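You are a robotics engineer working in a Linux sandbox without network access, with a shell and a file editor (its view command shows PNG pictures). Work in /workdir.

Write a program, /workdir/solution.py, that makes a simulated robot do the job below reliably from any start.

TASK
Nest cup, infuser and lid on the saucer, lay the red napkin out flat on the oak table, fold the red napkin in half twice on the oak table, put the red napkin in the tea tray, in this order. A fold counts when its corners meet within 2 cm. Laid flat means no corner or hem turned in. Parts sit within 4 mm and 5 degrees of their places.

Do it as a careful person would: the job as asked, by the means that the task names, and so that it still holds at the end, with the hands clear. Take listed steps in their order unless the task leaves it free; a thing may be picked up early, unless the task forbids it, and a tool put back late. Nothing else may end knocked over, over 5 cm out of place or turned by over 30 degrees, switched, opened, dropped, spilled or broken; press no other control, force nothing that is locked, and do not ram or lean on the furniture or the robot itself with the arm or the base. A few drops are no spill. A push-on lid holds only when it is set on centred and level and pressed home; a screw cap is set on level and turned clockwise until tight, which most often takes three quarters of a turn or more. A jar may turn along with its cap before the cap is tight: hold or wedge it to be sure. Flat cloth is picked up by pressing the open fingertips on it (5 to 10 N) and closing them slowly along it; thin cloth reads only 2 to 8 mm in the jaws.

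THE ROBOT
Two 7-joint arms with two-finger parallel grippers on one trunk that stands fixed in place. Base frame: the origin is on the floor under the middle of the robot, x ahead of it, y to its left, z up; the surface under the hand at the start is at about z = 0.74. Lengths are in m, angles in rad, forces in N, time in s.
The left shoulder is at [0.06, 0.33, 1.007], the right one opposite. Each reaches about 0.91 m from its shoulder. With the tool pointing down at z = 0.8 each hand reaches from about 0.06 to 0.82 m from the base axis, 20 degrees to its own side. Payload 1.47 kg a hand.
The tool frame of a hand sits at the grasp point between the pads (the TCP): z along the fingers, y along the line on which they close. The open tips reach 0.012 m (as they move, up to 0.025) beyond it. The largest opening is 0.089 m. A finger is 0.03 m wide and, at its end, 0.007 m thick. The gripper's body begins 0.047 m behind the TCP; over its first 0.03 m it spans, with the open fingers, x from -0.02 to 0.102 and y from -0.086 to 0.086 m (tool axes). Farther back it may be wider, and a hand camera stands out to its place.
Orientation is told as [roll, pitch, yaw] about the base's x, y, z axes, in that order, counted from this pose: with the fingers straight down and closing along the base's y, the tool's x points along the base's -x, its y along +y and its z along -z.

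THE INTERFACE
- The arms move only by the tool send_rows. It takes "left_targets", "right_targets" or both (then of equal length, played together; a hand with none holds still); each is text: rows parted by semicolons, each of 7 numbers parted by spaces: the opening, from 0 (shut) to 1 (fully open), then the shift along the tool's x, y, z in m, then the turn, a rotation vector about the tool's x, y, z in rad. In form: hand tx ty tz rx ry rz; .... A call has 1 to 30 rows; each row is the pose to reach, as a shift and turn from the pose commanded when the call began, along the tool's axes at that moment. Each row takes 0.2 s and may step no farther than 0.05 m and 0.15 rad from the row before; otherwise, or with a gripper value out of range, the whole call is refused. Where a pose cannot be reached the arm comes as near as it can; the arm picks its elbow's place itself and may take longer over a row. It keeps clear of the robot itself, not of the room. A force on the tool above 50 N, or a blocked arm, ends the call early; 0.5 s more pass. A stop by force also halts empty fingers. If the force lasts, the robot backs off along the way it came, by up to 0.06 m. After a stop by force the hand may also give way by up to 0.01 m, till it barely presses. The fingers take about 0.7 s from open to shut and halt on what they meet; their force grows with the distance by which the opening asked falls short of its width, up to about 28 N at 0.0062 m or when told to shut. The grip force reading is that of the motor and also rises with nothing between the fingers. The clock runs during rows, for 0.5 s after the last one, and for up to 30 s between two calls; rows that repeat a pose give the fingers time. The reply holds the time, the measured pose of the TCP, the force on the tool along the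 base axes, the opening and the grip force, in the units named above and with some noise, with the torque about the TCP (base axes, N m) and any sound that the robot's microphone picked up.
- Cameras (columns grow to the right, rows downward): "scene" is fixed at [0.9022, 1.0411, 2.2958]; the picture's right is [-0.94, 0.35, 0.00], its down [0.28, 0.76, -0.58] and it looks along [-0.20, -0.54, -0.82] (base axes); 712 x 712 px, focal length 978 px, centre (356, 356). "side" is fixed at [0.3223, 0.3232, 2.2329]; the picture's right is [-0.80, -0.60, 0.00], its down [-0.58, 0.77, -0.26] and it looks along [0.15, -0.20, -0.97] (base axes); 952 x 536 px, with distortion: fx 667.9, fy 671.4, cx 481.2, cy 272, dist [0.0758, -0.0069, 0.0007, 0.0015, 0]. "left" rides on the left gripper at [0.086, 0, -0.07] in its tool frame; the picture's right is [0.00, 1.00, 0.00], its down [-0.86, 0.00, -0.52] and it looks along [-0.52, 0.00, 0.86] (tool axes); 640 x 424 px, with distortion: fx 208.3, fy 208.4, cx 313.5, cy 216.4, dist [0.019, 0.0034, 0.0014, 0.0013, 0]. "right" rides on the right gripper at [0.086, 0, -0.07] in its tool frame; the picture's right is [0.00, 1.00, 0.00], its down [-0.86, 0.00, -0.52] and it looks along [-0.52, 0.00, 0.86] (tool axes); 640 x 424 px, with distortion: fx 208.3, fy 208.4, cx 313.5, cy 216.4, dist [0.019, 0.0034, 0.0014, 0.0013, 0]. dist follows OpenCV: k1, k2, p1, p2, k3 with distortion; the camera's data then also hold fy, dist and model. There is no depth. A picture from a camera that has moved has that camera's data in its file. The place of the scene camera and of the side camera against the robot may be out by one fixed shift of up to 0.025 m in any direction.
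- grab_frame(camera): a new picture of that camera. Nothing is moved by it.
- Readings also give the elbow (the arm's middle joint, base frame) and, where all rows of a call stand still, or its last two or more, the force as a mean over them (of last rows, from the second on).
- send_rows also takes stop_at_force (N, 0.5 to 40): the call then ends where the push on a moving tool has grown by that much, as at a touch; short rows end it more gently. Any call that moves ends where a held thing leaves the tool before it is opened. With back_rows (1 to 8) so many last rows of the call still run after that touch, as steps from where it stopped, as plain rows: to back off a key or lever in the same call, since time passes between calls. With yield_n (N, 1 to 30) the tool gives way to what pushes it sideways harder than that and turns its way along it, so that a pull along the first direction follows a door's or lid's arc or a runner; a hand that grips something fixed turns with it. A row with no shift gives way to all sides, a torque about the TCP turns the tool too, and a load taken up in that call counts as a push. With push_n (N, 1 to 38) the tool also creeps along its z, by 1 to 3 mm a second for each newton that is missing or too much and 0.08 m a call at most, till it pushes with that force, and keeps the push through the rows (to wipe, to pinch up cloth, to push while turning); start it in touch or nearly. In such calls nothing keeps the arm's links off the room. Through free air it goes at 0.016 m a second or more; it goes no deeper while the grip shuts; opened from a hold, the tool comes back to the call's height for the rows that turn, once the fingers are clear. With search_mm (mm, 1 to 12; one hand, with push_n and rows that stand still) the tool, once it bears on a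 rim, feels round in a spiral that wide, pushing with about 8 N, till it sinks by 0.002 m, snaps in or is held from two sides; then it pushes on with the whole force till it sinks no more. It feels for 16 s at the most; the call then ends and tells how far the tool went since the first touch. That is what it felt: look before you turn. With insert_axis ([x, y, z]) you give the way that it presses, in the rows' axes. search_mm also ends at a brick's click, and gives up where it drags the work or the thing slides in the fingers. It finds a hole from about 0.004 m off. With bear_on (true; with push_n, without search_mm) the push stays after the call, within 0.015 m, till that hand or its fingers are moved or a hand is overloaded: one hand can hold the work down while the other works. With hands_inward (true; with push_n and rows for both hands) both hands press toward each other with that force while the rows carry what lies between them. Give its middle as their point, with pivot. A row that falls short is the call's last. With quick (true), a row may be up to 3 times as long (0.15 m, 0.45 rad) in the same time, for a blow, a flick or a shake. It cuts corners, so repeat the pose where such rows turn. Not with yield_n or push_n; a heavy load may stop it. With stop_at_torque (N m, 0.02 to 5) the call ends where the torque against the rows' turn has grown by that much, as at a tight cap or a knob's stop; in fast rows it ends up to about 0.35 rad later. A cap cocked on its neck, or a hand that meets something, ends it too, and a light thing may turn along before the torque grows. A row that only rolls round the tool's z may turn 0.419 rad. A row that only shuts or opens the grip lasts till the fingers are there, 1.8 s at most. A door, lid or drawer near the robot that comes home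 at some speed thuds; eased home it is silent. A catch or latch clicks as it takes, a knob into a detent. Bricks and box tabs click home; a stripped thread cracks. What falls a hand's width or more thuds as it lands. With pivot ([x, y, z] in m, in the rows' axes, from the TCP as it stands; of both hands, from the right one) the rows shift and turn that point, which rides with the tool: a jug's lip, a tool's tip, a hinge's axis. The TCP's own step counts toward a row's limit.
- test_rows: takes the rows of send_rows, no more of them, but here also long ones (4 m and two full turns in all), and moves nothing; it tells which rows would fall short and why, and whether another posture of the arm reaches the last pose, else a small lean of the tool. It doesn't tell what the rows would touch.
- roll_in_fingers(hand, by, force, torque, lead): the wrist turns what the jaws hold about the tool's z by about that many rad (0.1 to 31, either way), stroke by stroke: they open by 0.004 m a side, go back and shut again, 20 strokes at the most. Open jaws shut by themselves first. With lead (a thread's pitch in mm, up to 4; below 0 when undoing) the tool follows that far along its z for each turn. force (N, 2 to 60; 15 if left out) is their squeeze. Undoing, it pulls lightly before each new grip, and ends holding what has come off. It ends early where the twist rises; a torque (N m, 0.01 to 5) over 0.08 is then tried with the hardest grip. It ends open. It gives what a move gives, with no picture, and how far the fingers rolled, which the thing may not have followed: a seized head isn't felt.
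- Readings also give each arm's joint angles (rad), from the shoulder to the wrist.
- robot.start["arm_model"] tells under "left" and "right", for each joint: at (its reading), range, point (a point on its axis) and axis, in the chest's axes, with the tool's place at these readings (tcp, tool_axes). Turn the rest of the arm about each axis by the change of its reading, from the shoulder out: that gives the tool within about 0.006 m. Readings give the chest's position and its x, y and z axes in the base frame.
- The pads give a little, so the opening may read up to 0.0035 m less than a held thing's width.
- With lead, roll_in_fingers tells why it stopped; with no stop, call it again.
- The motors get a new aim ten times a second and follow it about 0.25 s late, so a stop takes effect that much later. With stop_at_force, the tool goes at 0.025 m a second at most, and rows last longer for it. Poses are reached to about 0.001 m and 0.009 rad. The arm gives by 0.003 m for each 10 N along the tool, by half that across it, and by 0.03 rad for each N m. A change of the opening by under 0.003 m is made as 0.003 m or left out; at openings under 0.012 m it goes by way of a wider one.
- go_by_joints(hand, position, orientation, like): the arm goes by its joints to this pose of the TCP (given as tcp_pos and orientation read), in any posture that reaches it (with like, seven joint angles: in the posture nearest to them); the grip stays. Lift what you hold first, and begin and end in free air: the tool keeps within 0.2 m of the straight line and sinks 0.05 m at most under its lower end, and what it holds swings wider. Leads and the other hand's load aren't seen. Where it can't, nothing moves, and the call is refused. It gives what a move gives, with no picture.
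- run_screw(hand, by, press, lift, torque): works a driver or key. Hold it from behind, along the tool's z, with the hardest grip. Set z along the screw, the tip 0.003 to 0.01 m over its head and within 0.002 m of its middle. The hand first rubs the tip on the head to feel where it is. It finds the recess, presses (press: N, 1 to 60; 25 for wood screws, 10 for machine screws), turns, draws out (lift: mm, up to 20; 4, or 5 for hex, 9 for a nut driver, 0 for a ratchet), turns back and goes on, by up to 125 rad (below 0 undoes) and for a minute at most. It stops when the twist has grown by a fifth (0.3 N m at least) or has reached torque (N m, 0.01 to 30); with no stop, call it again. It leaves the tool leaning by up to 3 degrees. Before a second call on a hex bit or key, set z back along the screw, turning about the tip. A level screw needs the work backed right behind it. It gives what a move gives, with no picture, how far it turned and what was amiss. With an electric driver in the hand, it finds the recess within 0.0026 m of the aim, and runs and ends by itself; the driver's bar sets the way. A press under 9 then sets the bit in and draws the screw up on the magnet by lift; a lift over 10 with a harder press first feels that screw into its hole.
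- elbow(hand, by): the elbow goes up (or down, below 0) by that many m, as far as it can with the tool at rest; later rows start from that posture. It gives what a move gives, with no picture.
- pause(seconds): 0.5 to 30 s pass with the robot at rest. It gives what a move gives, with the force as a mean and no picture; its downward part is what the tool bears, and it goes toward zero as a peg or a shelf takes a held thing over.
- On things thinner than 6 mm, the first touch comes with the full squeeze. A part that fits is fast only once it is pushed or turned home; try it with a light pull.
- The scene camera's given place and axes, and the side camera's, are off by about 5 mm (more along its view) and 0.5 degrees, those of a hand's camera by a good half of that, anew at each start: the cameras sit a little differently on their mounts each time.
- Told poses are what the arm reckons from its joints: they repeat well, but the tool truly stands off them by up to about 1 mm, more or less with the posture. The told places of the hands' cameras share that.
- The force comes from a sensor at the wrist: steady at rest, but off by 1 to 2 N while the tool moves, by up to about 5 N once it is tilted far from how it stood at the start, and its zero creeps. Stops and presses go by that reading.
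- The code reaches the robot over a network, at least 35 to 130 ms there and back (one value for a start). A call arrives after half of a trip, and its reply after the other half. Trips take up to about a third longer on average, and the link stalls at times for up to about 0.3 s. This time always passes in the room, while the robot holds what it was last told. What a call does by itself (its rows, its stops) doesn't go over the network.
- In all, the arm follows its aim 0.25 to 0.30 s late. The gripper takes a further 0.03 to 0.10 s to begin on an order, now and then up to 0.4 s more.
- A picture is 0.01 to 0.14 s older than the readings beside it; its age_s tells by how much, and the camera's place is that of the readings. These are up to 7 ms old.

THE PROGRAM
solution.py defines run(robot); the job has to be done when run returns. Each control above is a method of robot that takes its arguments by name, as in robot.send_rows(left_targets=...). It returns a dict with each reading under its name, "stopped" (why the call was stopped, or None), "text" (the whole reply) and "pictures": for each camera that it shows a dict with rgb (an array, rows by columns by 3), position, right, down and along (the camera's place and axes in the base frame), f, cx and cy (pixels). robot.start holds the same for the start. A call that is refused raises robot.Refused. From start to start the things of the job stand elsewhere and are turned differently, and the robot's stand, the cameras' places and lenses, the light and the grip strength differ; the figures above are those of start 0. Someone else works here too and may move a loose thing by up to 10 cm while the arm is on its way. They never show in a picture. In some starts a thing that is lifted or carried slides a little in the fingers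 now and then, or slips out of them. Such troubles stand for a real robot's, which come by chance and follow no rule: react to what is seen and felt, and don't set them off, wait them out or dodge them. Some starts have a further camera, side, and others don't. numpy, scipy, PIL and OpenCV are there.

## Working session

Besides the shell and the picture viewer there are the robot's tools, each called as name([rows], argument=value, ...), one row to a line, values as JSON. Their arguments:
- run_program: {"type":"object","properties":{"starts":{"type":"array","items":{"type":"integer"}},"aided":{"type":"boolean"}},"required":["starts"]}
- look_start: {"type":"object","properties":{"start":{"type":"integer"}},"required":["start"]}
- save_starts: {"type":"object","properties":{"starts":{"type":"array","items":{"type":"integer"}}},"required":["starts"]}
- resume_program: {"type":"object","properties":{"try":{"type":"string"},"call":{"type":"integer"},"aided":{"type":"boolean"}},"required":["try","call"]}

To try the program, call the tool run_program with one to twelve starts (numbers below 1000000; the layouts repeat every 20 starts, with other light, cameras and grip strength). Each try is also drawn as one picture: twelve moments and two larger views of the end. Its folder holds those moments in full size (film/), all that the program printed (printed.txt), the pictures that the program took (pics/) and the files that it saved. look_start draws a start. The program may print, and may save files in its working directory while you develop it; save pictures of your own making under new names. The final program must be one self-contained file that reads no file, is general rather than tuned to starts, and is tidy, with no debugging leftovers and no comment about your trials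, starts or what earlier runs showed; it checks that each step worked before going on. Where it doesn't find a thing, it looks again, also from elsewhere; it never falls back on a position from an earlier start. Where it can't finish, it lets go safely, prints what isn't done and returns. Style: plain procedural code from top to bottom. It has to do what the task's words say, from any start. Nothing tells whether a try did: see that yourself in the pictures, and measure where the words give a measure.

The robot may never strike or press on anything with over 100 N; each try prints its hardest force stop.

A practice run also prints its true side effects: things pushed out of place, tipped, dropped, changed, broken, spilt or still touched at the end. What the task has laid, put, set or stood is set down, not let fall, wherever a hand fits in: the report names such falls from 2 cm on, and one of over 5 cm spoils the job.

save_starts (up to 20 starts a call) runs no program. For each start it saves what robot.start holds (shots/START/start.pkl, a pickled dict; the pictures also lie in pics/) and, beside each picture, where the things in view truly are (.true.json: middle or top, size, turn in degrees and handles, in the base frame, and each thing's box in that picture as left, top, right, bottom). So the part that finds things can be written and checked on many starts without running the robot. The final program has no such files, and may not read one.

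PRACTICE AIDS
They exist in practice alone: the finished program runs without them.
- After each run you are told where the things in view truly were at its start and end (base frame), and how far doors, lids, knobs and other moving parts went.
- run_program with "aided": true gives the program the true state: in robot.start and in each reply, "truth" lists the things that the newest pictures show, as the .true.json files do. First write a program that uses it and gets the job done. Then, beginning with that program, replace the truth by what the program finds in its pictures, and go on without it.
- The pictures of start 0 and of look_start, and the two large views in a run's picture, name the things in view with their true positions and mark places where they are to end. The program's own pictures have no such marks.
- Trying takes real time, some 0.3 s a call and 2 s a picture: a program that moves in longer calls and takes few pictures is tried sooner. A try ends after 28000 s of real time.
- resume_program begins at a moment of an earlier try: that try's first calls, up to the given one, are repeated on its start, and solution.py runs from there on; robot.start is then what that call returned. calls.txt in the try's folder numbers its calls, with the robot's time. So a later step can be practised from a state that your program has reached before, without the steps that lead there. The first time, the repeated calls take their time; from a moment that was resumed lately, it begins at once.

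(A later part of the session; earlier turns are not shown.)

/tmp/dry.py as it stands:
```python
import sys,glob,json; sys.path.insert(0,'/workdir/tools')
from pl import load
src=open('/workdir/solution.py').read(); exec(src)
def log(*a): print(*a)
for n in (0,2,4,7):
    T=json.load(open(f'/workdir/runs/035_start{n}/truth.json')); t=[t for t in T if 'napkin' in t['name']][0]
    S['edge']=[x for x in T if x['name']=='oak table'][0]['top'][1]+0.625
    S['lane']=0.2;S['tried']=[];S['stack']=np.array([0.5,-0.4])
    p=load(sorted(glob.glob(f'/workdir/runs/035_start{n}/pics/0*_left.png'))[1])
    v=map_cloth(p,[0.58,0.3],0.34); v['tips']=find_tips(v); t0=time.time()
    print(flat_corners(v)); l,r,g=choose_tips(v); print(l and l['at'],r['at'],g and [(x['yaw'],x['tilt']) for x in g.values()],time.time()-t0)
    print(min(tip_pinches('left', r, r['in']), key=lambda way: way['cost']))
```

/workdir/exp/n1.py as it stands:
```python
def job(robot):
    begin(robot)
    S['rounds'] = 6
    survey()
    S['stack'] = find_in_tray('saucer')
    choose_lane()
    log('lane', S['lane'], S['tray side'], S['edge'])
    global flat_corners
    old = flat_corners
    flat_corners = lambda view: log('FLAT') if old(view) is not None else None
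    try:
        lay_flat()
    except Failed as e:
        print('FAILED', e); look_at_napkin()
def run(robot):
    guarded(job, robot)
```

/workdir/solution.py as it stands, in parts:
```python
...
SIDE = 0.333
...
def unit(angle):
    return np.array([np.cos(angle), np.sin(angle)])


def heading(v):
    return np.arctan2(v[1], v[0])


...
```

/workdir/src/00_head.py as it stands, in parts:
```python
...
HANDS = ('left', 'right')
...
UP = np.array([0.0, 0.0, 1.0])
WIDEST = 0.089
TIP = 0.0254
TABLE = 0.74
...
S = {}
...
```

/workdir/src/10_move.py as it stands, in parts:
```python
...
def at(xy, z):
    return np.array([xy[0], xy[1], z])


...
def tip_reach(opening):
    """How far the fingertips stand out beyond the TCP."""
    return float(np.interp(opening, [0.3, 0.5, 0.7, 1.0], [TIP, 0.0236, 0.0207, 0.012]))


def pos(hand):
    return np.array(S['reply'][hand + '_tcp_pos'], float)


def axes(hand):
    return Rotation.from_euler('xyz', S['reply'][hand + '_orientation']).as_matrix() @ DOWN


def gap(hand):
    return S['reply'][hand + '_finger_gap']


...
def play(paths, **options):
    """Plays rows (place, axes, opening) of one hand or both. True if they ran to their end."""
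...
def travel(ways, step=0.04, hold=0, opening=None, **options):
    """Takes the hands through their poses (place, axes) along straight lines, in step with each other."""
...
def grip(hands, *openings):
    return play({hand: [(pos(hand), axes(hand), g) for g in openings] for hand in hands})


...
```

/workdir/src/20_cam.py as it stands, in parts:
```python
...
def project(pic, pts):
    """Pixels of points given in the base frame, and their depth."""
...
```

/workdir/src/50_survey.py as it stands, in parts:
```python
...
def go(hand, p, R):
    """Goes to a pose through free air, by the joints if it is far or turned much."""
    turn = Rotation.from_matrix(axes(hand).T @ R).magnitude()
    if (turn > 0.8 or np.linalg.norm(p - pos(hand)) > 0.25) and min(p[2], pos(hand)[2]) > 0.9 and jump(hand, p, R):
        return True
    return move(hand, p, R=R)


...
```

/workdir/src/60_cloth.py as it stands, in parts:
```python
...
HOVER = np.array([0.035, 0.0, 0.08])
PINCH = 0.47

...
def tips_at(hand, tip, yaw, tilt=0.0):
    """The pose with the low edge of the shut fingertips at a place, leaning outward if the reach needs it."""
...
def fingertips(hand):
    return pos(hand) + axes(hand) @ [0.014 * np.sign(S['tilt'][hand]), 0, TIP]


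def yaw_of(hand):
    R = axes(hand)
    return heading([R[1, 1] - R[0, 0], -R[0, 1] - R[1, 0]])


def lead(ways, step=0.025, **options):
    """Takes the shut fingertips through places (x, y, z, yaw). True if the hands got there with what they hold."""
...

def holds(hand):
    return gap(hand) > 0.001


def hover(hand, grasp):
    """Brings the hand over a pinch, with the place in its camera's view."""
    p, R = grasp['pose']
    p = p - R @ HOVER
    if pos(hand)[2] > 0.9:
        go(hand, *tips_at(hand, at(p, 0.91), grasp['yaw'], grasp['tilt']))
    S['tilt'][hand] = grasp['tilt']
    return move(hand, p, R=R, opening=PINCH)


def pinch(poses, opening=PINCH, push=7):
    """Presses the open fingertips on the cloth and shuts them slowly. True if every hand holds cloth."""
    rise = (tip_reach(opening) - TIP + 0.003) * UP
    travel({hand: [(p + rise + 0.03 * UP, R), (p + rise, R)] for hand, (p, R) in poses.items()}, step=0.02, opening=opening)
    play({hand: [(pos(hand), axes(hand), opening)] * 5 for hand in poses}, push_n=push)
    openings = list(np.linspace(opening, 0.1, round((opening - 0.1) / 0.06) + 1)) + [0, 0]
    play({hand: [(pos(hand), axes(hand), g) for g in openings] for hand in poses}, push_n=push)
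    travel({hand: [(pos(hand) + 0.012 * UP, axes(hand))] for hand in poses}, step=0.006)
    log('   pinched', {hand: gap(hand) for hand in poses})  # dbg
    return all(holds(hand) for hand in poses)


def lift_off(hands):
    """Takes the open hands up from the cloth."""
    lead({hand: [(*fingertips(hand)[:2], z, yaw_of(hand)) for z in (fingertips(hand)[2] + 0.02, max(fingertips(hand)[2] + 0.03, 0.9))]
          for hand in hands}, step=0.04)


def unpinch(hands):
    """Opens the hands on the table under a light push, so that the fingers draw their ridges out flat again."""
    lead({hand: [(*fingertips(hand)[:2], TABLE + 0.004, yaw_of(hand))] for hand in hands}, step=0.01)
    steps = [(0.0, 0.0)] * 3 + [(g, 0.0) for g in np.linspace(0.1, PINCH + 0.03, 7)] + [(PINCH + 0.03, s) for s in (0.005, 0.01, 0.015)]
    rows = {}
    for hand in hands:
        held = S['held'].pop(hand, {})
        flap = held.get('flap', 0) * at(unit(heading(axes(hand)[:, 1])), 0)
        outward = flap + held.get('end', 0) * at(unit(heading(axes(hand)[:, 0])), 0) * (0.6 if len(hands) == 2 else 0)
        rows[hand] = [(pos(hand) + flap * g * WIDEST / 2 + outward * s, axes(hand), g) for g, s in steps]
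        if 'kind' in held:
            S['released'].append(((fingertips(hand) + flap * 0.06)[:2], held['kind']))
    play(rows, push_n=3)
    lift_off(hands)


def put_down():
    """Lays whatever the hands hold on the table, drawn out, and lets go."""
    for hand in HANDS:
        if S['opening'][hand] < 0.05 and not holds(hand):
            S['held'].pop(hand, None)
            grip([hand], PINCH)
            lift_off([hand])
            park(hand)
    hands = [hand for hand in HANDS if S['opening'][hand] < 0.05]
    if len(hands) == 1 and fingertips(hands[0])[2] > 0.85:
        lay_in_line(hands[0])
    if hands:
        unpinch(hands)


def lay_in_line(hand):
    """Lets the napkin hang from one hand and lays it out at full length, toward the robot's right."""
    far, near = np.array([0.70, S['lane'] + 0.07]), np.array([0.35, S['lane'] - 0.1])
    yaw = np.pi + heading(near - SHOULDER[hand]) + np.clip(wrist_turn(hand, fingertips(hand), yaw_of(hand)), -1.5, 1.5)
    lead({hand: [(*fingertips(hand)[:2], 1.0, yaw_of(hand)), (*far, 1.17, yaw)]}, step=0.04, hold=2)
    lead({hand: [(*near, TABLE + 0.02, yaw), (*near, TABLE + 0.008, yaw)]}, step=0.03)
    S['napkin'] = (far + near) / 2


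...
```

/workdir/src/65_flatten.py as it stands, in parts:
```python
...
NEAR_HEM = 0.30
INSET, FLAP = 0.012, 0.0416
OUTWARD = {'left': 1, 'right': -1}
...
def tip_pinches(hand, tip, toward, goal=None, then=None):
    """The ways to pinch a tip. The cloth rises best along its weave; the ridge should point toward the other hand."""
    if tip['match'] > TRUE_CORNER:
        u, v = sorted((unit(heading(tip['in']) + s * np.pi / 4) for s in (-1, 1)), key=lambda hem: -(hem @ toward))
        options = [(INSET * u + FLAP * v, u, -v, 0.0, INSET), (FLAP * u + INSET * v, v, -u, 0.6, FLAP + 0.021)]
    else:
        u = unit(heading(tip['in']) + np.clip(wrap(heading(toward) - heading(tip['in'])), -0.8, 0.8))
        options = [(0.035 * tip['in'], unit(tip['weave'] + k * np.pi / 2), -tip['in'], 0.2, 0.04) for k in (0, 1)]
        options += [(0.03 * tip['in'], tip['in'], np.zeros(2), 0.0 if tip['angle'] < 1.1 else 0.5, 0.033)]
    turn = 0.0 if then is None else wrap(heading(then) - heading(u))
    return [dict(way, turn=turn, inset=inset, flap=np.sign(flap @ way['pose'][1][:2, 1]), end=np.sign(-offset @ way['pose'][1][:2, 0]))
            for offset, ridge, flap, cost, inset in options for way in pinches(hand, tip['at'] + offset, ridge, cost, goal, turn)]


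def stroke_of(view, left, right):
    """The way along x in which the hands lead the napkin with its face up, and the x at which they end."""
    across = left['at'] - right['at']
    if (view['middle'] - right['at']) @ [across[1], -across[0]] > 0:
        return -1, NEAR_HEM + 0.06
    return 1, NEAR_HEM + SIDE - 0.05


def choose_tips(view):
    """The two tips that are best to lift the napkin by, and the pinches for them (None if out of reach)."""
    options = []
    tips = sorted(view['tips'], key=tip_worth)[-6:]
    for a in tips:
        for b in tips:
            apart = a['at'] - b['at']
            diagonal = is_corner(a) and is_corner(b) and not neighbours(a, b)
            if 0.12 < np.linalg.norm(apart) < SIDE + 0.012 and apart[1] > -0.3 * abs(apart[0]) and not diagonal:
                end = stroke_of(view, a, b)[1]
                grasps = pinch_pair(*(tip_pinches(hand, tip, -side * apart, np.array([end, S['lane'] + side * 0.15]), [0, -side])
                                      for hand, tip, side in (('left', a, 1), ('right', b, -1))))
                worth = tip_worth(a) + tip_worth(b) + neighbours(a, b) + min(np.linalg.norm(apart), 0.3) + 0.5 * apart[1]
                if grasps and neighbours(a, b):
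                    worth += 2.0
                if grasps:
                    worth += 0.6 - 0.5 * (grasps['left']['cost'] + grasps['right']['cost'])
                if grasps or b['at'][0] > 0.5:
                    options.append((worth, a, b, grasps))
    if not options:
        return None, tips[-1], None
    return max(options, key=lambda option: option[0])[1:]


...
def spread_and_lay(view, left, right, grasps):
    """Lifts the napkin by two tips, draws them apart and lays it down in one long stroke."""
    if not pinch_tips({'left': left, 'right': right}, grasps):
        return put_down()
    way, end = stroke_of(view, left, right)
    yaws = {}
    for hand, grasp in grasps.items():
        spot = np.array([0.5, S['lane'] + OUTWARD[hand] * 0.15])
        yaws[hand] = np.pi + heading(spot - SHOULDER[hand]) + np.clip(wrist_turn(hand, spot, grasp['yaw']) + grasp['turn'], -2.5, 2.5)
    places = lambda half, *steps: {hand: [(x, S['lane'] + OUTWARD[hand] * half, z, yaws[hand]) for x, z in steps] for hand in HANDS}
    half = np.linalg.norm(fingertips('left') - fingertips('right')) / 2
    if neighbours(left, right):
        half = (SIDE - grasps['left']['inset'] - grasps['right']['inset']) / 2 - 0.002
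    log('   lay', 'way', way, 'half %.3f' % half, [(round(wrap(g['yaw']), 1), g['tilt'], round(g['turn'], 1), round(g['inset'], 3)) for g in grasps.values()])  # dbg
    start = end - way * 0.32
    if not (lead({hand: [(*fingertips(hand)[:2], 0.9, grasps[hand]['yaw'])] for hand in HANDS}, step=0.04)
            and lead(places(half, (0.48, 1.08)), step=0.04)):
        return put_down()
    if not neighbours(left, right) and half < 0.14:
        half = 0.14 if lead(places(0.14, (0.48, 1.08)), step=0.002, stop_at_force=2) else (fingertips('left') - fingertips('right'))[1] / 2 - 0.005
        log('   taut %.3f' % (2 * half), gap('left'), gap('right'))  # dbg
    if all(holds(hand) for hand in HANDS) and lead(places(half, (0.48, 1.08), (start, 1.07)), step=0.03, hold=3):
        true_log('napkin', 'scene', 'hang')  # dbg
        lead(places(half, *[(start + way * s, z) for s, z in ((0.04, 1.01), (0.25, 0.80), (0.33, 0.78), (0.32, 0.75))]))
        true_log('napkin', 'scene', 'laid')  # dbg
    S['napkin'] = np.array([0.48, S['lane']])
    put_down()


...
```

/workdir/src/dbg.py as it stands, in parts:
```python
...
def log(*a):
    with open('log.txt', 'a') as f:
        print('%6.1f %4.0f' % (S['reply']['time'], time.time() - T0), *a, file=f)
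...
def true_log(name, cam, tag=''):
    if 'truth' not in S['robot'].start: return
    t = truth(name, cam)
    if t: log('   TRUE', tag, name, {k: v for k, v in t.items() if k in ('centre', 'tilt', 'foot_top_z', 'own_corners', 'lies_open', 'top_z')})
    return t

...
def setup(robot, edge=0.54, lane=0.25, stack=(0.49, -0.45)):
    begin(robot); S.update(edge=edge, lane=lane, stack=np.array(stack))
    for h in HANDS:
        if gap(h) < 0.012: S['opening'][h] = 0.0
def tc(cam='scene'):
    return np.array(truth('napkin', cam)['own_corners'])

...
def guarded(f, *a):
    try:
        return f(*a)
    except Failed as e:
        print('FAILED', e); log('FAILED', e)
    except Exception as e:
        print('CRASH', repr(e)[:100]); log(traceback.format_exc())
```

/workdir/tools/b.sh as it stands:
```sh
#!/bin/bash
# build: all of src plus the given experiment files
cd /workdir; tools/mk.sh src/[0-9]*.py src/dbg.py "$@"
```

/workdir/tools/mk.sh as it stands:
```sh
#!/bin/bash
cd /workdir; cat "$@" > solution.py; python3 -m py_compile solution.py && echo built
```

View /workdir/view/m.png

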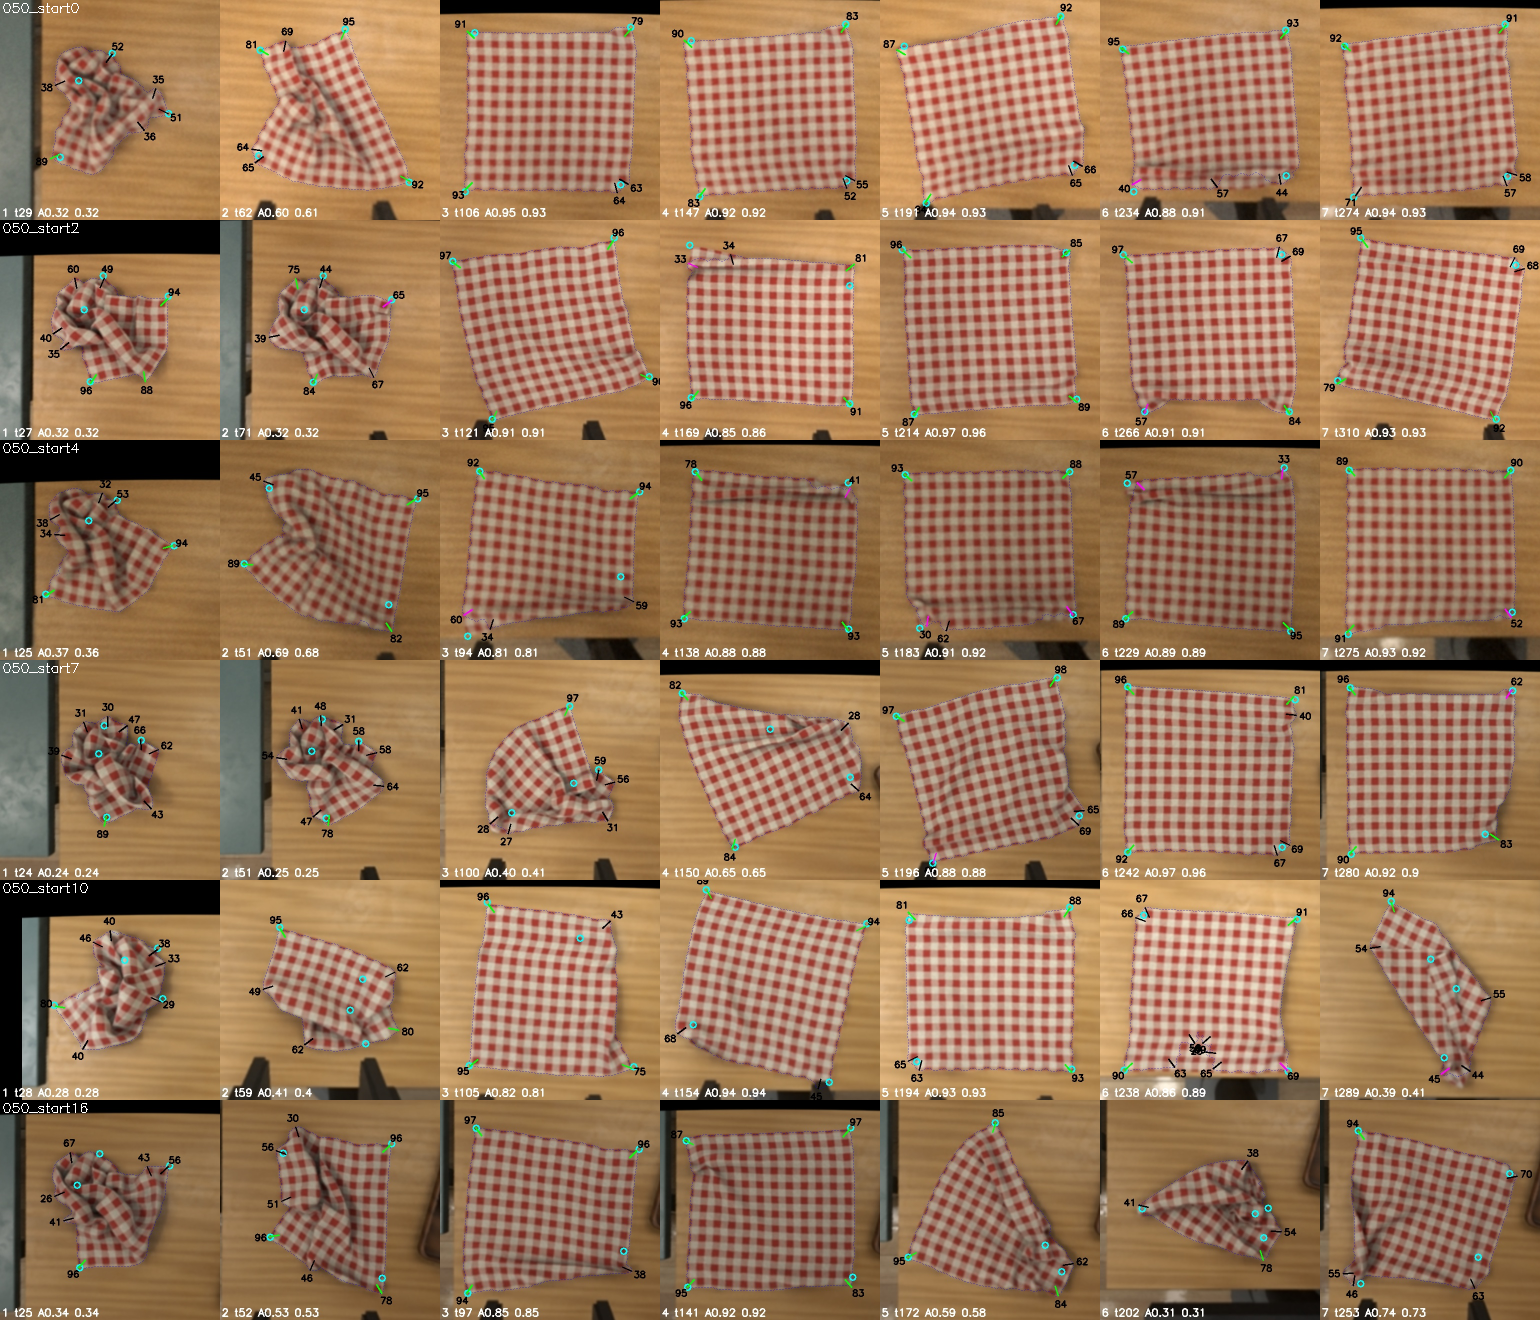

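```bash
cd /workdir && cat > exp/film.py <<'E'
FILM = {}
def snap(hands, tag, w=60, up=55, dn=35):
    for hand in hands:
        pic = S['robot'].grab_frame(camera=hand)['pictures'][hand]
        u, v = project(pic, (pos(hand) + axes(hand) @ [0.014, 0, TIP])[None])[0][0].astype(int)
        im = cv2.resize(pic['rgb'][v - up - 30:v + dn, u - w - 15:u + w + 15], None, fx=1.3, fy=1.3, interpolation=cv2.INTER_CUBIC)[:, :, ::-1].copy()
        cv2.putText(im, tag, (2, 12), 0, 0.4, (255, 255, 255), 1)
        FILM.setdefault(hand + S.get('reel', ''), []).append(im)
def reel(cols=8, name='reel.png'):
    rows = []
    for ims in FILM.values():
        ims = ims + [ims[0] * 0] * (-len(ims) % cols)
        rows += [np.hstack(ims[i:i + cols]) for i in range(0, len(ims), cols)]
    cv2.imwrite(name, np.vstack(rows))
E
cat > exp/c3.py <<'E'
def job(robot):
    setup(robot, 0.39, 0.1, (0.336, -0.42))
    for flap, opening in ((0.03, 0.4), (0.0416, 0.47)):
        S['reel'] = str(flap)
        c = tc(); log(c.ravel())
        corners = {'left': c[2][:2], 'right': c[1][:2]}
        poses = {}
        for hand in HANDS:
            yaw = -OUTWARD[hand] * np.pi / 2
            xy = corners[hand] + [flap, -OUTWARD[hand] * 0.013]
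            poses[hand] = tips_at(hand, at(xy, TABLE), yaw)
            go(hand, at(poses[hand][0], 0.93), poses[hand][1])
        rise = (tip_reach(opening) - TIP + 0.003) * UP
        travel({hand: [(p + rise + 0.03 * UP, R), (p + rise, R)] for hand, (p, R) in poses.items()}, step=0.02, opening=opening)
        play({hand: [(pos(hand), axes(hand), opening)] * 5 for hand in poses}, push_n=7); snap(HANDS, 'pressed')
        play({hand: [(pos(hand), axes(hand), g) for g in np.linspace(opening, 0.22, 4)] for hand in poses}, push_n=7); snap(HANDS, 'half')
        play({hand: [(pos(hand), axes(hand), g) for g in (0.16, 0.1, 0, 0)] for hand in poses}, push_n=7); snap(HANDS, 'shut')
        log(gap('left'), gap('right'))
        yaws = {h: yaw_of(h) for h in HANDS}
        places = lambda *steps: {hand: [(x, 0.1 + OUTWARD[hand] * 0.152, z, yaws[hand]) for x, z in steps] for hand in HANDS}
        lead(places((0.33, 0.79))); snap(HANDS, 'lifted')
        lead(places((0.5, 1.08), (0.66, 1.07)), hold=3); snap(HANDS, 'hang')
        lead(places((0.62, 1.01), (0.41, 0.80), (0.33, 0.78))); snap(HANDS, 'low')
        lead(places((0.34, 0.75), (0.34, 0.744))); snap(HANDS, 'down')
        sh = np.array([-1.0, 0, 0])
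        play({hand: [(pos(hand) + sh * g * WIDEST / 2, axes(hand), g) for g in [0, 0, 0, 0.1, 0.16, 0.22]] for hand in HANDS}, push_n=3); snap(HANDS, 'open1')
        play({hand: [(pos(hand) + sh * (g - 0.22) * WIDEST / 2, axes(hand), g) for g in np.linspace(0.28, opening + 0.03, 4)] for hand in HANDS}, push_n=3); snap(HANDS, 'open2')
        play({hand: [(pos(hand) + sh * s, axes(hand), opening + 0.03) for s in (0.005, 0.01, 0.015)] for hand in HANDS}, push_n=3); snap(HANDS, 'slid')
        travel({hand: [(pos(hand) + 0.015 * UP, axes(hand))] for hand in HANDS}); snap(HANDS, 'up')
        lift_off(HANDS)
    reel(11)
    log(tc().ravel())
def run(robot):
    guarded(job, robot)
E
tools/b.sh exp/film.py exp/c3.py
```

```text
built
```

resume_program(try="047_start2", call=140, aided=true)

```text
start 2: the program ran to its end; ended at 364 s after 77 calls; force stops 0; side effects: none; picture: runs/051_start2/film.png
truly, at the start (base frame, m): green cup middle [0.485, -0.415, 0.783], turned -157.0 degrees; steel infuser middle [0.441, -0.314, 0.777], turned -157.0 degrees; green lid middle [0.555, -0.325, 0.761], turned -157.0 degrees; red napkin middle [0.663, 0.242, 0.758], its own corners [[0.692, 0.284, 0.741], [0.76, 0.246, 0.742], [0.719, 0.116, 0.741], [0.548, 0.272, 0.745]], 32% lying open; oak table top [0.624, -0.235, 0.74], turned 90.0 degrees; tea tray top [0.481, -0.357, 0.746], turned 23.0 degrees; tea tray middle [0.481, -0.357, 0.751], turned 23.0 degrees; saucer middle [0.336, -0.42, 0.752], turned -157.0 degrees
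truly, at the end (base frame, m): green cup middle [0.485, -0.415, 0.783], turned -157.0 degrees; steel infuser middle [0.441, -0.314, 0.777], turned -157.0 degrees; green lid middle [0.555, -0.325, 0.761], turned -157.0 degrees; red napkin middle [0.414, 0.114, 0.742], its own corners [[0.602, -0.027, 0.745], [0.285, -0.067, 0.741], [0.266, 0.263, 0.741], [0.535, 0.284, 0.741]], 92% lying open; oak table top [0.624, -0.235, 0.74], turned 90.0 degrees; tea tray top [0.481, -0.357, 0.746], turned 23.0 degrees; tea tray middle [0.481, -0.357, 0.751], turned 23.0 degrees; saucer middle [0.336, -0.42, 0.752], turned -157.0 degrees
```

```bash
cd /workdir && cat runs/051_start2/log.txt | cut -c1-150; cp runs/051_start2/reel.png view/m.png
```

```text
 278.8    1 [ 0.607 -0.077  0.749  0.274 -0.068  0.741  0.281  0.267  0.741  0.598  0.24   0.741]
 302.9   57 0.0021 0.0024
 325.5  129 [ 0.604 -0.027  0.747  0.274 -0.069  0.741  0.272  0.265  0.741  0.536  0.282  0.741]
 340.6  167 0.0024 0.0021
 363.4  240 [ 0.602 -0.027  0.745  0.285 -0.067  0.741  0.266  0.263  0.741  0.535  0.284  0.741]
```

View /workdir/view/m.png

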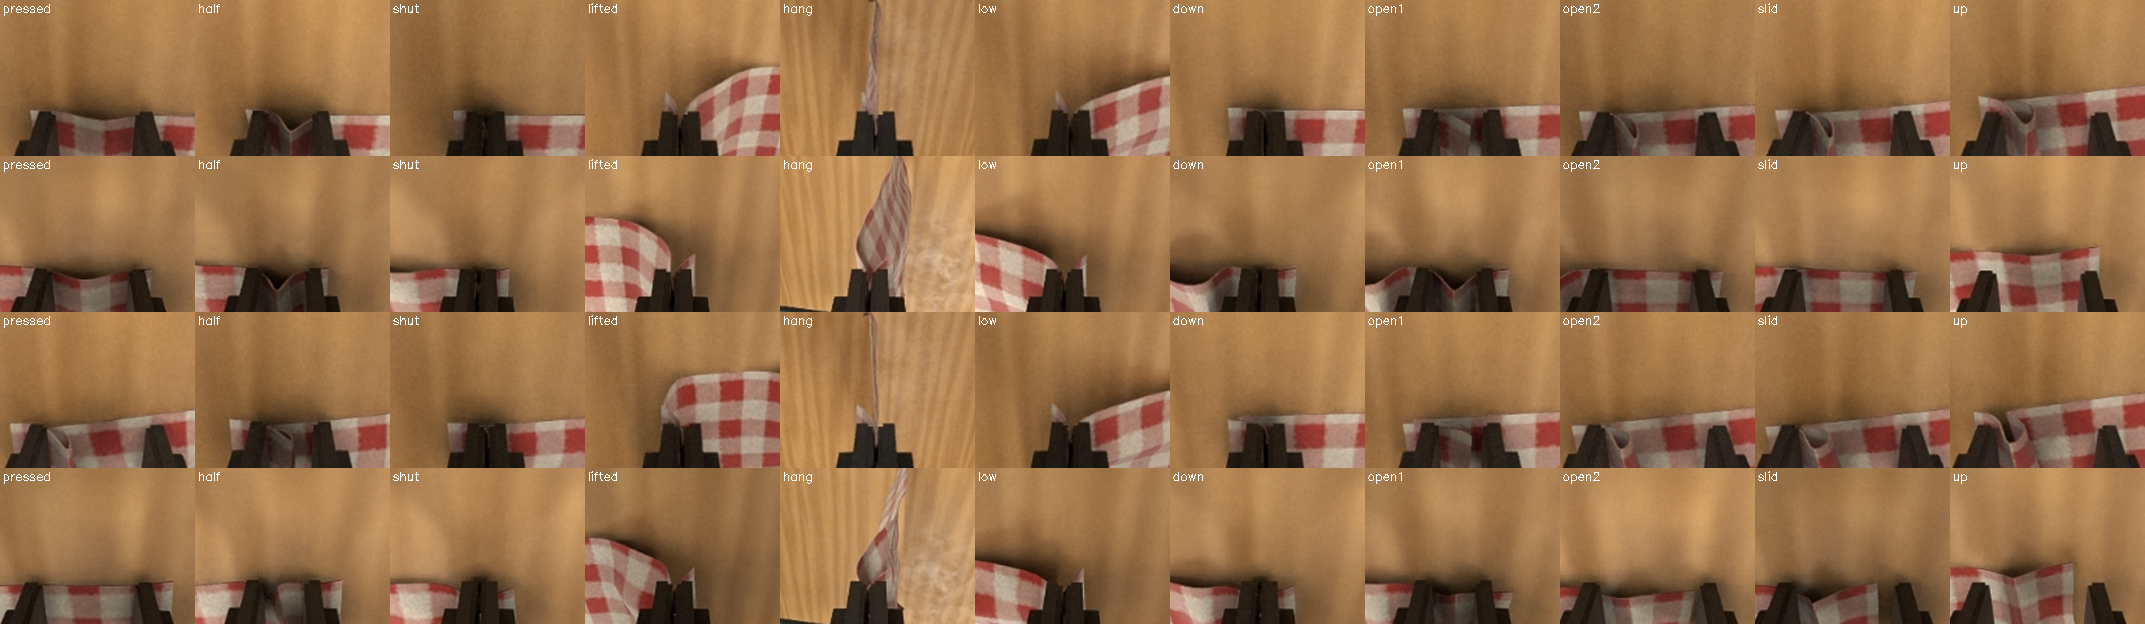

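```bash
cd /workdir && python3 - <<'E'
s=open('exp/c3.py').read()
s=s.replace("for flap, opening in ((0.03, 0.4), (0.0416, 0.47)):\n        S['reel'] = str(flap)","for flap, opening, shut in ((0.03, 0.4, {'left': 0.034, 'right': 0.043}), (0.03, 0.4, {'left': 0.052, 'right': 0.062})):\n        S['reel'] = str(shut)")
s=s.replace("for g in (0.16, 0.1, 0, 0)]","for g in (0.16, 0.11, shut[hand], shut[hand])]")
s=s.replace("log(gap('left'), gap('right'))","gl = lambda: log([(gap(h), S['reply'][h + '_gripper_force']) for h in HANDS]); gl()")
s=s.replace("snap(HANDS, 'hang')","snap(HANDS, 'hang'); gl()")
s=s.replace("for g in [0, 0, 0, 0.1, 0.16, 0.22]]","for g in [shut[hand]] * 3 + [0.11, 0.16, 0.22]]")
s=s.replace("    reel(11)\n","    reel(11)\n    grip(HANDS, 0.3, 0.2, 0.11, 0.043, 0.043); gl()\n")
s=s.replace("; snap(HANDS, 'pressed')","").replace("; snap(HANDS, 'lifted')","").replace("; snap(HANDS, 'low')","").replace("; snap(HANDS, 'slid')","").replace("reel(11)","reel(7)")
open('exp/c4.py','w').write(s)
E
tools/b.sh exp/film.py exp/c4.py
```

```text
built
```

resume_program(try="047_start2", call=140, aided=true)

```text
start 2: the program ran to its end; ended at 353 s after 62 calls; force stops 0; side effects: none; picture: runs/052_start2/film.png
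truly, at the start (base frame, m): green cup middle [0.485, -0.415, 0.783], turned -157.0 degrees; steel infuser middle [0.441, -0.314, 0.777], turned -157.0 degrees; green lid middle [0.555, -0.325, 0.761], turned -157.0 degrees; red napkin middle [0.663, 0.242, 0.758], its own corners [[0.692, 0.284, 0.741], [0.76, 0.246, 0.742], [0.719, 0.116, 0.741], [0.548, 0.272, 0.745]], 32% lying open; oak table top [0.624, -0.235, 0.74], turned 90.0 degrees; tea tray top [0.481, -0.357, 0.746], turned 23.0 degrees; tea tray middle [0.481, -0.357, 0.751], turned 23.0 degrees; saucer middle [0.336, -0.42, 0.752], turned -157.0 degrees
truly, at the end (base frame, m): green cup middle [0.485, -0.415, 0.783], turned -157.0 degrees; steel infuser middle [0.441, -0.314, 0.777], turned -157.0 degrees; green lid middle [0.555, -0.325, 0.761], turned -157.0 degrees; red napkin middle [0.48, 0.224, 0.749], its own corners [[0.502, 0.111, 0.746], [0.556, 0.27, 0.741], [0.281, 0.262, 0.742], [0.56, 0.292, 0.741]], 33% lying open; oak table top [0.624, -0.235, 0.74], turned 90.0 degrees; tea tray top [0.481, -0.357, 0.746], turned 23.0 degrees; tea tray middle [0.481, -0.357, 0.751], turned 23.0 degrees; saucer middle [0.336, -0.42, 0.752], turned -157.0 degrees
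```

```bash
cd /workdir && cat runs/052_start2/log.txt | cut -c1-150; cp runs/052_start2/reel.png view/m.png
```

```text
 278.8    1 [ 0.607 -0.077  0.749  0.274 -0.068  0.741  0.281  0.267  0.741  0.598  0.24   0.741]
 293.4   39 [(0.0024, 2.6), (0.0036, 2.5)]
 300.9   65 [(0.0024, 1.7), (0.0027, 0.2)]
 315.7  108 [ 0.594 -0.069  0.746  0.27  -0.065  0.743  0.271  0.264  0.741  0.576  0.248  0.741]
 325.9  131 [(0.0024, 1.6), (0.0057, 0.1)]
 334.3  155 [(0.0024, 2.4), (0.0063, 0.0)]
 352.8  211 [(0.0045, 0.2), (0.0039, 0.1)]
 352.8  212 [0.502 0.111 0.746 0.556 0.27  0.741 0.281 0.262 0.742 0.56  0.292 0.741]
```

View /workdir/view/m.png

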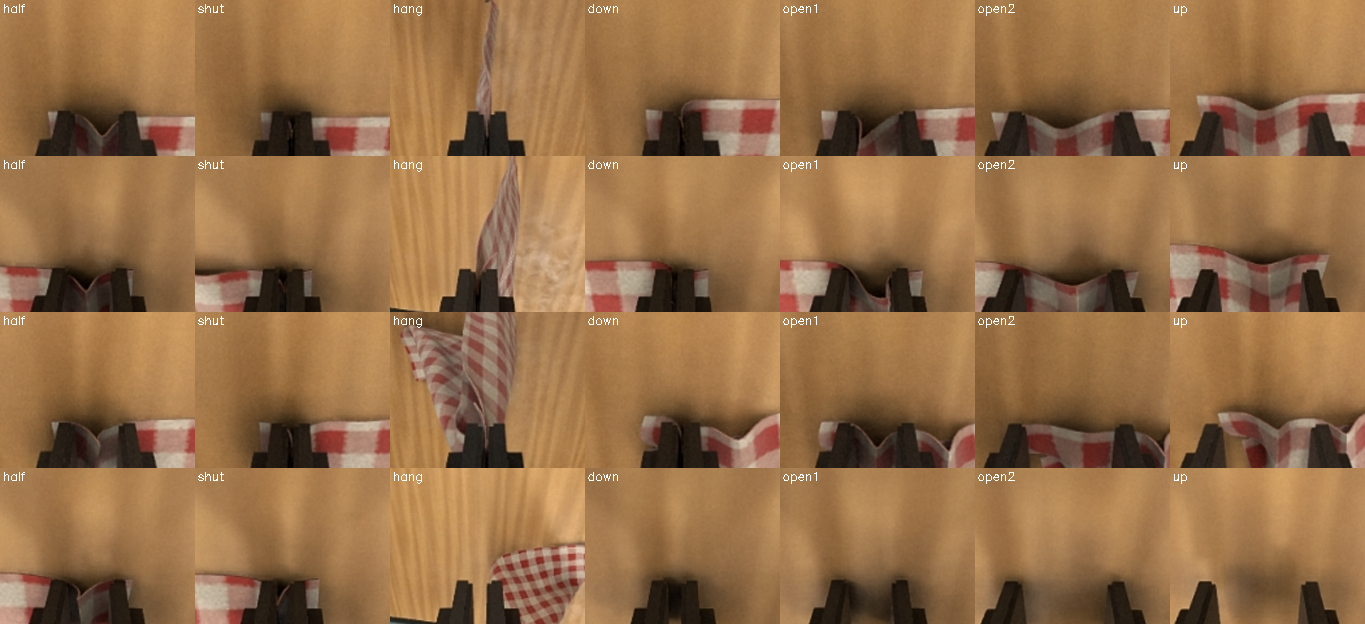

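```bash
cd /workdir && python3 - <<'E'
s=open('src/60_cloth.py').read()
s=s.replace("PINCH = 0.47","PINCH, NIP = 0.4, 0.04")
a=s.index('def holds'); b=s.index('def hover')
s=s[:a]+s[b:]
a=s.index('def pinch(poses'); b=s.index('def lift_off')
s=s[:a]+'''def pinch(poses, opening=PINCH, push=7):
    """Presses the open fingertips on the cloth and closes them slowly, but not so far that they crush it."""
    rise = (tip_reach(opening) - TIP + 0.003) * UP
    travel({hand: [(p + rise + 0.03 * UP, R), (p + rise, R)] for hand, (p, R) in poses.items()}, step=0.02, opening=opening)
    play({hand: [(pos(hand), axes(hand), opening)] * 5 for hand in poses}, push_n=push)
    openings = list(np.linspace(opening, 0.1, round((opening - 0.1) / 0.06) + 1)) + [NIP] * 2
    play({hand: [(pos(hand), axes(hand), g) for g in openings] for hand in poses}, push_n=push)
    log('   shut', [(gap(h), S['reply'][h + '_gripper_force']) for h in poses])  # dbg
    travel({hand: [(pos(hand) + 0.012 * UP, axes(hand))] for hand in poses}, step=0.006)
    log('   pinched', [(gap(h), S['reply'][h + '_gripper_force']) for h in poses])  # dbg
    return True


'''+s[b:]
a=s.index('def unpinch'); b=s.index('def lay_in_line')
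s=s[:a]+'''def unpinch(hands):
    """Opens the hands on the table under a light push, so that the fingers draw their ridges out flat again."""
    lead({hand: [(*fingertips(hand)[:2], TABLE + 0.003, yaw_of(hand))] for hand in hands}, step=0.01)
    openings = np.r_[[NIP] * 5, np.linspace(0.1, PINCH + 0.2, 9)]
    draws = np.r_[0, 0, 0, 0.004, [0.008] * 10] + (openings - NIP) * WIDEST / 2
    spreads = np.r_[[0] * 8, np.linspace(0, 0.004, 6)] * (len(hands) == 2)
    rows = {}
    for hand in hands:
        held = S['held'].pop(hand, {})
        flap, end = (held.get(key, 0) * at(unit(heading(axes(hand)[:, k])), 0) for key, k in (('flap', 1), ('end', 0)))
        rows[hand] = [(pos(hand) + flap * d + end * s, axes(hand), g) for g, d, s in zip(openings, draws, spreads)]
        if 'kind' in held:
            S['released'].append(((fingertips(hand) + flap * 0.05)[:2], held['kind']))
    snap(hands, 'down')  # dbg
    play(rows, push_n=4)
    snap(hands, 'open')  # dbg
    lift_off(hands)


def put_down():
    """Lays whatever the hands hold on the table, drawn out, and lets go."""
    hands = [hand for hand in HANDS if S['opening'][hand] <= NIP]
    if len(hands) == 1 and fingertips(hands[0])[2] > 0.85:
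        lay_in_line(hands[0])
    if hands:
        unpinch(hands)


'''+s[b:]
open('src/60_cloth.py','w').write(s)
s=open('src/65_flatten.py').read()
s=s.replace("INSET, FLAP = 0.012, 0.0416","INSET, FLAP = 0.013, 0.03").replace("0.6, FLAP + 0.021)","0.6, FLAP + 0.018)")
s=s.replace("(0.035 * tip['in'], unit(tip['weave'] + k * np.pi / 2), -tip['in'], 0.2, 0.04)","(0.028 * tip['in'], unit(tip['weave'] + k * np.pi / 2), -tip['in'], 0.2, 0.035)")
s=s.replace("(0.03 * tip['in'], tip['in'], np.zeros(2), 0.0 if tip['angle'] < 1.1 else 0.5, 0.033)","(0.026 * tip['in'], tip['in'], np.zeros(2), 0.0 if tip['angle'] < 1.1 else 0.5, 0.03)")
s=s.replace("if all(holds(hand) for hand in HANDS) and lead(","if lead(")
s=s.replace("((0.04, 1.01), (0.25, 0.80), (0.33, 0.78), (0.32, 0.75))","((0.04, 1.02), (0.26, 0.80), (0.32, 0.765), (0.345, 0.754))").replace("start = end - way * 0.32","start = end - way * 0.345")
s=s.replace("(0.48, 1.08)","(0.48, 1.09)").replace("(start, 1.07)","(start, 1.08)")
s=s.replace("return -1, NEAR_HEM + 0.06\n    return 1, NEAR_HEM + SIDE - 0.05","return -1, NEAR_HEM + 0.05\n    return 1, NEAR_HEM + SIDE - 0.045")
s=s.replace("        true_log('napkin', 'scene', 'hang')  # dbg\n","        snap(HANDS, 'hang'); log('   hang', [(gap(h), S['reply'][h + '_gripper_force']) for h in HANDS])  # dbg\n")
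s=s.replace("        true_log('napkin', 'scene', 'laid')  # dbg\n","")
s=s.replace("""                if grasps or b['at'][0] > 0.5:
""","""                if grasps or (b['at'][0] > 0.5 and view['area'] < 0.8 * SIDE ** 2):
""")
open('src/65_flatten.py','w').write(s)
s=open('src/dbg.py').read()
s+='''
FILM = []
def snap(hands, tag):
    for hand in hands:
        pic = S['robot'].grab_frame(camera=hand)['pictures'][hand]
        u, v = project(pic, (pos(hand) + axes(hand) @ [0.014, 0, TIP])[None])[0][0].astype(int)
        im = pic['rgb'][v - 60:v + 35, u - 70:u + 70, ::-1].copy()
        cv2.putText(im, '%s %s %.0f' % (hand[0], tag, S['reply']['time']), (2, 10), 0, 0.35, (255, 255, 255), 1)
        FILM.append(im); cv2.imwrite('f%03d_%s.png' % (len(FILM), tag), im)
'''
open('src/dbg.py','w').write(s)
E
cat > tools/fs.py <<'E'
# fs.py RUN tag cols [starts] : sheet of finger snaps
import sys,glob,cv2,numpy as np
run,tag,cols=sys.argv[1],sys.argv[2],int(sys.argv[3])
ds=sorted(glob.glob('/workdir/runs/%s_start*'%run),key=lambda d:int(d.split('start')[-1]))
if len(sys.argv)>4: ds=[d for d in ds if d.split('start')[-1] in sys.argv[4:]]
rows=[]
for d in ds:
    ims=[cv2.imread(f) for f in sorted(glob.glob(d+'/f[0-9]*_*.png')) if any(t in f.split('/')[-1] for t in tag.split(','))]
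    if not ims: continue
    ims+=[ims[0]*0]*(-len(ims)%cols)
    rows+=[np.hstack(ims[i:i+cols]) for i in range(0,len(ims),cols)]
cv2.imwrite('/workdir/view/f.png',np.vstack(rows))
E
tools/b.sh exp/n1.py; python3 /tmp/dry.py | cut -c1-150 | grep -c cost; grep -n "holds(" solution.py
```

```text
built
4
```

run_program(starts=[0,2,4,7,10,16], aided=true)

```text
start 0: the program ran to its end; ended at 287 s after 178 calls; force stops 0; side effects: none; picture: runs/053_start0/film.png
truly, at the start (base frame, m): green cup middle [0.584, -0.339, 0.783], turned -108.0 degrees; steel infuser middle [0.48, -0.305, 0.777], turned -108.0 degrees; green lid middle [0.563, -0.227, 0.761], turned -108.0 degrees; red napkin middle [0.708, 0.429, 0.758], its own corners [[0.748, 0.464, 0.741], [0.803, 0.397, 0.744], [0.682, 0.284, 0.741], [0.596, 0.501, 0.741]], 32% lying open; oak table top [0.674, -0.085, 0.74], turned 90.0 degrees; tea tray top [0.538, -0.303, 0.746], turned 72.0 degrees; tea tray middle [0.538, -0.303, 0.751], turned 72.0 degrees; saucer middle [0.49, -0.453, 0.752], turned -108.0 degrees
truly, at the end (base frame, m): green cup middle [0.584, -0.339, 0.783], turned -108.0 degrees; steel infuser middle [0.48, -0.305, 0.777], turned -108.0 degrees; green lid middle [0.563, -0.227, 0.761], turned -108.0 degrees; red napkin middle [0.515, 0.332, 0.748], its own corners [[0.526, 0.314, 0.744], [0.614, 0.43, 0.741], [0.35, 0.317, 0.752], [0.52, 0.447, 0.741]], 38% lying open; oak table top [0.674, -0.085, 0.74], turned 90.0 degrees; tea tray top [0.538, -0.303, 0.746], turned 72.0 degrees; saucer middle [0.49, -0.453, 0.752], turned -108.0 degrees; tea tray middle [0.538, -0.303, 0.751], turned 72.0 degrees
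FAILED the napkin does not lie flat

start 2: the program ran to its end; ended at 292 s after 186 calls; force stops 0; side effects: none; picture: runs/053_start2/film.png
truly, at the start (base frame, m): green cup middle [0.485, -0.415, 0.783], turned -157.0 degrees; steel infuser middle [0.441, -0.314, 0.777], turned -157.0 degrees; green lid middle [0.555, -0.325, 0.761], turned -157.0 degrees; red napkin middle [0.663, 0.242, 0.758], its own corners [[0.692, 0.284, 0.741], [0.76, 0.246, 0.742], [0.719, 0.116, 0.741], [0.548, 0.272, 0.745]], 32% lying open; oak table top [0.624, -0.235, 0.74], turned 90.0 degrees; tea tray top [0.481, -0.357, 0.746], turned 23.0 degrees; tea tray middle [0.481, -0.357, 0.751], turned 23.0 degrees; saucer middle [0.336, -0.42, 0.752], turned -157.0 degrees
truly, at the end (base frame, m): green cup middle [0.485, -0.415, 0.783], turned -157.0 degrees; steel infuser middle [0.441, -0.314, 0.777], turned -157.0 degrees; green lid middle [0.555, -0.325, 0.761], turned -157.0 degrees; red napkin middle [0.473, 0.109, 0.742], its own corners [[0.347, -0.044, 0.741], [0.345, 0.245, 0.741], [0.579, 0.275, 0.741], [0.577, -0.059, 0.741]], 85% lying open; oak table top [0.624, -0.235, 0.74], turned 90.0 degrees; tea tray top [0.481, -0.357, 0.746], turned 23.0 degrees; tea tray middle [0.481, -0.357, 0.751], turned 23.0 degrees; saucer middle [0.336, -0.42, 0.752], turned -157.0 degrees
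FAILED the napkin does not lie flat

start 4: the program ran to its end; ended at 256 s after 163 calls; force stops 0; side effects: none; picture: runs/053_start4/film.png
truly, at the start (base frame, m): green cup middle [0.538, -0.135, 0.783], turned 17.0 degrees; steel infuser middle [0.571, -0.24, 0.777], turned 17.0 degrees; green lid middle [0.459, -0.218, 0.761], turned 17.0 degrees; red napkin middle [0.672, 0.414, 0.755], its own corners [[0.716, 0.432, 0.742], [0.757, 0.375, 0.741], [0.666, 0.261, 0.741], [0.569, 0.518, 0.741]], 36% lying open; oak table top [0.674, -0.085, 0.74], turned 90.0 degrees; tea tray top [0.535, -0.194, 0.746], turned -163.0 degrees; tea tray middle [0.535, -0.194, 0.751], turned -163.0 degrees; saucer middle [0.686, -0.146, 0.752], turned 17.0 degrees
truly, at the end (base frame, m): green cup middle [0.557, -0.163, 0.783], turned 12.0 degrees; steel infuser middle [0.58, -0.271, 0.777], turned 12.0 degrees; green lid middle [0.47, -0.238, 0.761], turned 12.0 degrees; red napkin middle [0.512, 0.078, 0.755], its own corners [[0.606, -0.03, 0.741], [0.427, -0.012, 0.741], [0.495, 0.109, 0.741], [0.523, 0.187, 0.745]], 33% lying open; oak table top [0.674, -0.085, 0.74], turned 90.0 degrees; tea tray top [0.549, -0.222, 0.746], turned -168.0 degrees; tea tray middle [0.549, -0.222, 0.751], turned -168.0 degrees
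FAILED the napkin does not lie flat

start 7: the program ran to its end; ended at 219 s after 149 calls; force stops 0; side effects: none; picture: runs/053_start7/film.png
truly, at the start (base frame, m): green cup middle [0.436, -0.163, 0.783], turned 116.0 degrees; steel infuser middle [0.535, -0.115, 0.777], turned 116.0 degrees; green lid middle [0.529, -0.229, 0.761], turned 116.0 degrees; red napkin middle [0.588, 0.434, 0.76], its own corners [[0.614, 0.461, 0.741], [0.67, 0.45, 0.776], [0.641, 0.376, 0.747], [0.487, 0.445, 0.741]], 24% lying open; oak table top [0.624, -0.085, 0.74], turned 90.0 degrees; tea tray top [0.494, -0.157, 0.746], turned -64.0 degrees; saucer middle [0.425, -0.014, 0.752], turned 116.0 degrees
truly, at the end (base frame, m): green cup middle [0.436, -0.163, 0.783], turned 116.0 degrees; steel infuser middle [0.535, -0.115, 0.777], turned 116.0 degrees; green lid middle [0.529, -0.229, 0.761], turned 116.0 degrees; red napkin middle [0.469, 0.321, 0.745], its own corners [[0.374, 0.461, 0.741], [0.562, 0.459, 0.741], [0.625, 0.19, 0.741], [0.34, 0.166, 0.741]], 77% lying open; oak table top [0.624, -0.085, 0.74], turned 90.0 degrees; tea tray top [0.494, -0.157, 0.746], turned -64.0 degrees; tea tray middle [0.494, -0.157, 0.751], turned -64.0 degrees
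FAILED the napkin does not lie flat

start 10: the program ran to its end; ended at 249 s after 169 calls; force stops 0; side effects: none; picture: runs/053_start10/film.png
truly, at the start (base frame, m): green cup middle [0.55, -0.225, 0.783], turned 9.0 degrees; steel infuser middle [0.567, -0.333, 0.777], turned 9.0 degrees; green lid middle [0.46, -0.295, 0.761], turned 9.0 degrees; red napkin middle [0.658, 0.286, 0.76], its own corners [[0.709, 0.285, 0.741], [0.733, 0.219, 0.741], [0.632, 0.209, 0.741], [0.619, 0.426, 0.741]], 28% lying open; oak table top [0.674, -0.185, 0.74], turned 90.0 degrees; tea tray top [0.539, -0.282, 0.746], turned -171.0 degrees; tea tray middle [0.539, -0.282, 0.751], turned -171.0 degrees; saucer middle [0.695, -0.257, 0.752], turned 9.0 degrees
truly, at the end (base frame, m): green cup middle [0.55, -0.225, 0.783], turned 9.0 degrees; steel infuser middle [0.567, -0.333, 0.777], turned 9.0 degrees; green lid middle [0.46, -0.295, 0.761], turned 9.0 degrees; red napkin middle [0.471, 0.013, 0.748], its own corners [[0.663, -0.039, 0.749], [0.526, -0.032, 0.742], [0.266, 0.051, 0.741], [0.454, 0.017, 0.743]], 43% lying open; oak table top [0.674, -0.185, 0.74], turned 90.0 degrees; tea tray top [0.539, -0.282, 0.746], turned -171.0 degrees; tea tray middle [0.539, -0.282, 0.751], turned -171.0 degrees; saucer middle [0.695, -0.257, 0.752], turned 9.0 degrees
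FAILED the napkin does not lie flat

start 16: the program ran to its end; ended at 249 s after 153 calls; force stops 0; side effects: none; picture: runs/053_start16/film.png
truly, at the start (base frame, m): green cup middle [0.439, -0.069, 0.783], turned 75.0 degrees; steel infuser middle [0.545, -0.098, 0.777], turned 75.0 degrees; green lid middle [0.466, -0.18, 0.761], turned 75.0 degrees; red napkin middle [0.625, 0.385, 0.756], its own corners [[0.659, 0.438, 0.74], [0.722, 0.393, 0.747], [0.698, 0.253, 0.741], [0.494, 0.433, 0.741]], 34% lying open; oak table top [0.624, -0.085, 0.74], turned 90.0 degrees; tea tray top [0.487, -0.103, 0.746], turned -105.0 degrees; tea tray middle [0.487, -0.103, 0.751], turned -105.0 degrees; saucer middle [0.529, 0.049, 0.752], turned 75.0 degrees
truly, at the end (base frame, m): green cup middle [0.439, -0.069, 0.783], turned 75.0 degrees; steel infuser middle [0.545, -0.098, 0.777], turned 75.0 degrees; green lid middle [0.466, -0.18, 0.761], turned 75.0 degrees; red napkin middle [0.58, 0.375, 0.75], its own corners [[0.637, 0.495, 0.741], [0.665, 0.412, 0.741], [0.63, 0.24, 0.741], [0.496, 0.266, 0.741]], 37% lying open; oak table top [0.624, -0.085, 0.74], turned 90.0 degrees; tea tray top [0.487, -0.103, 0.746], turned -105.0 degrees; tea tray middle [0.487, -0.103, 0.751], turned -105.0 degrees
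FAILED the napkin does not lie flat
```

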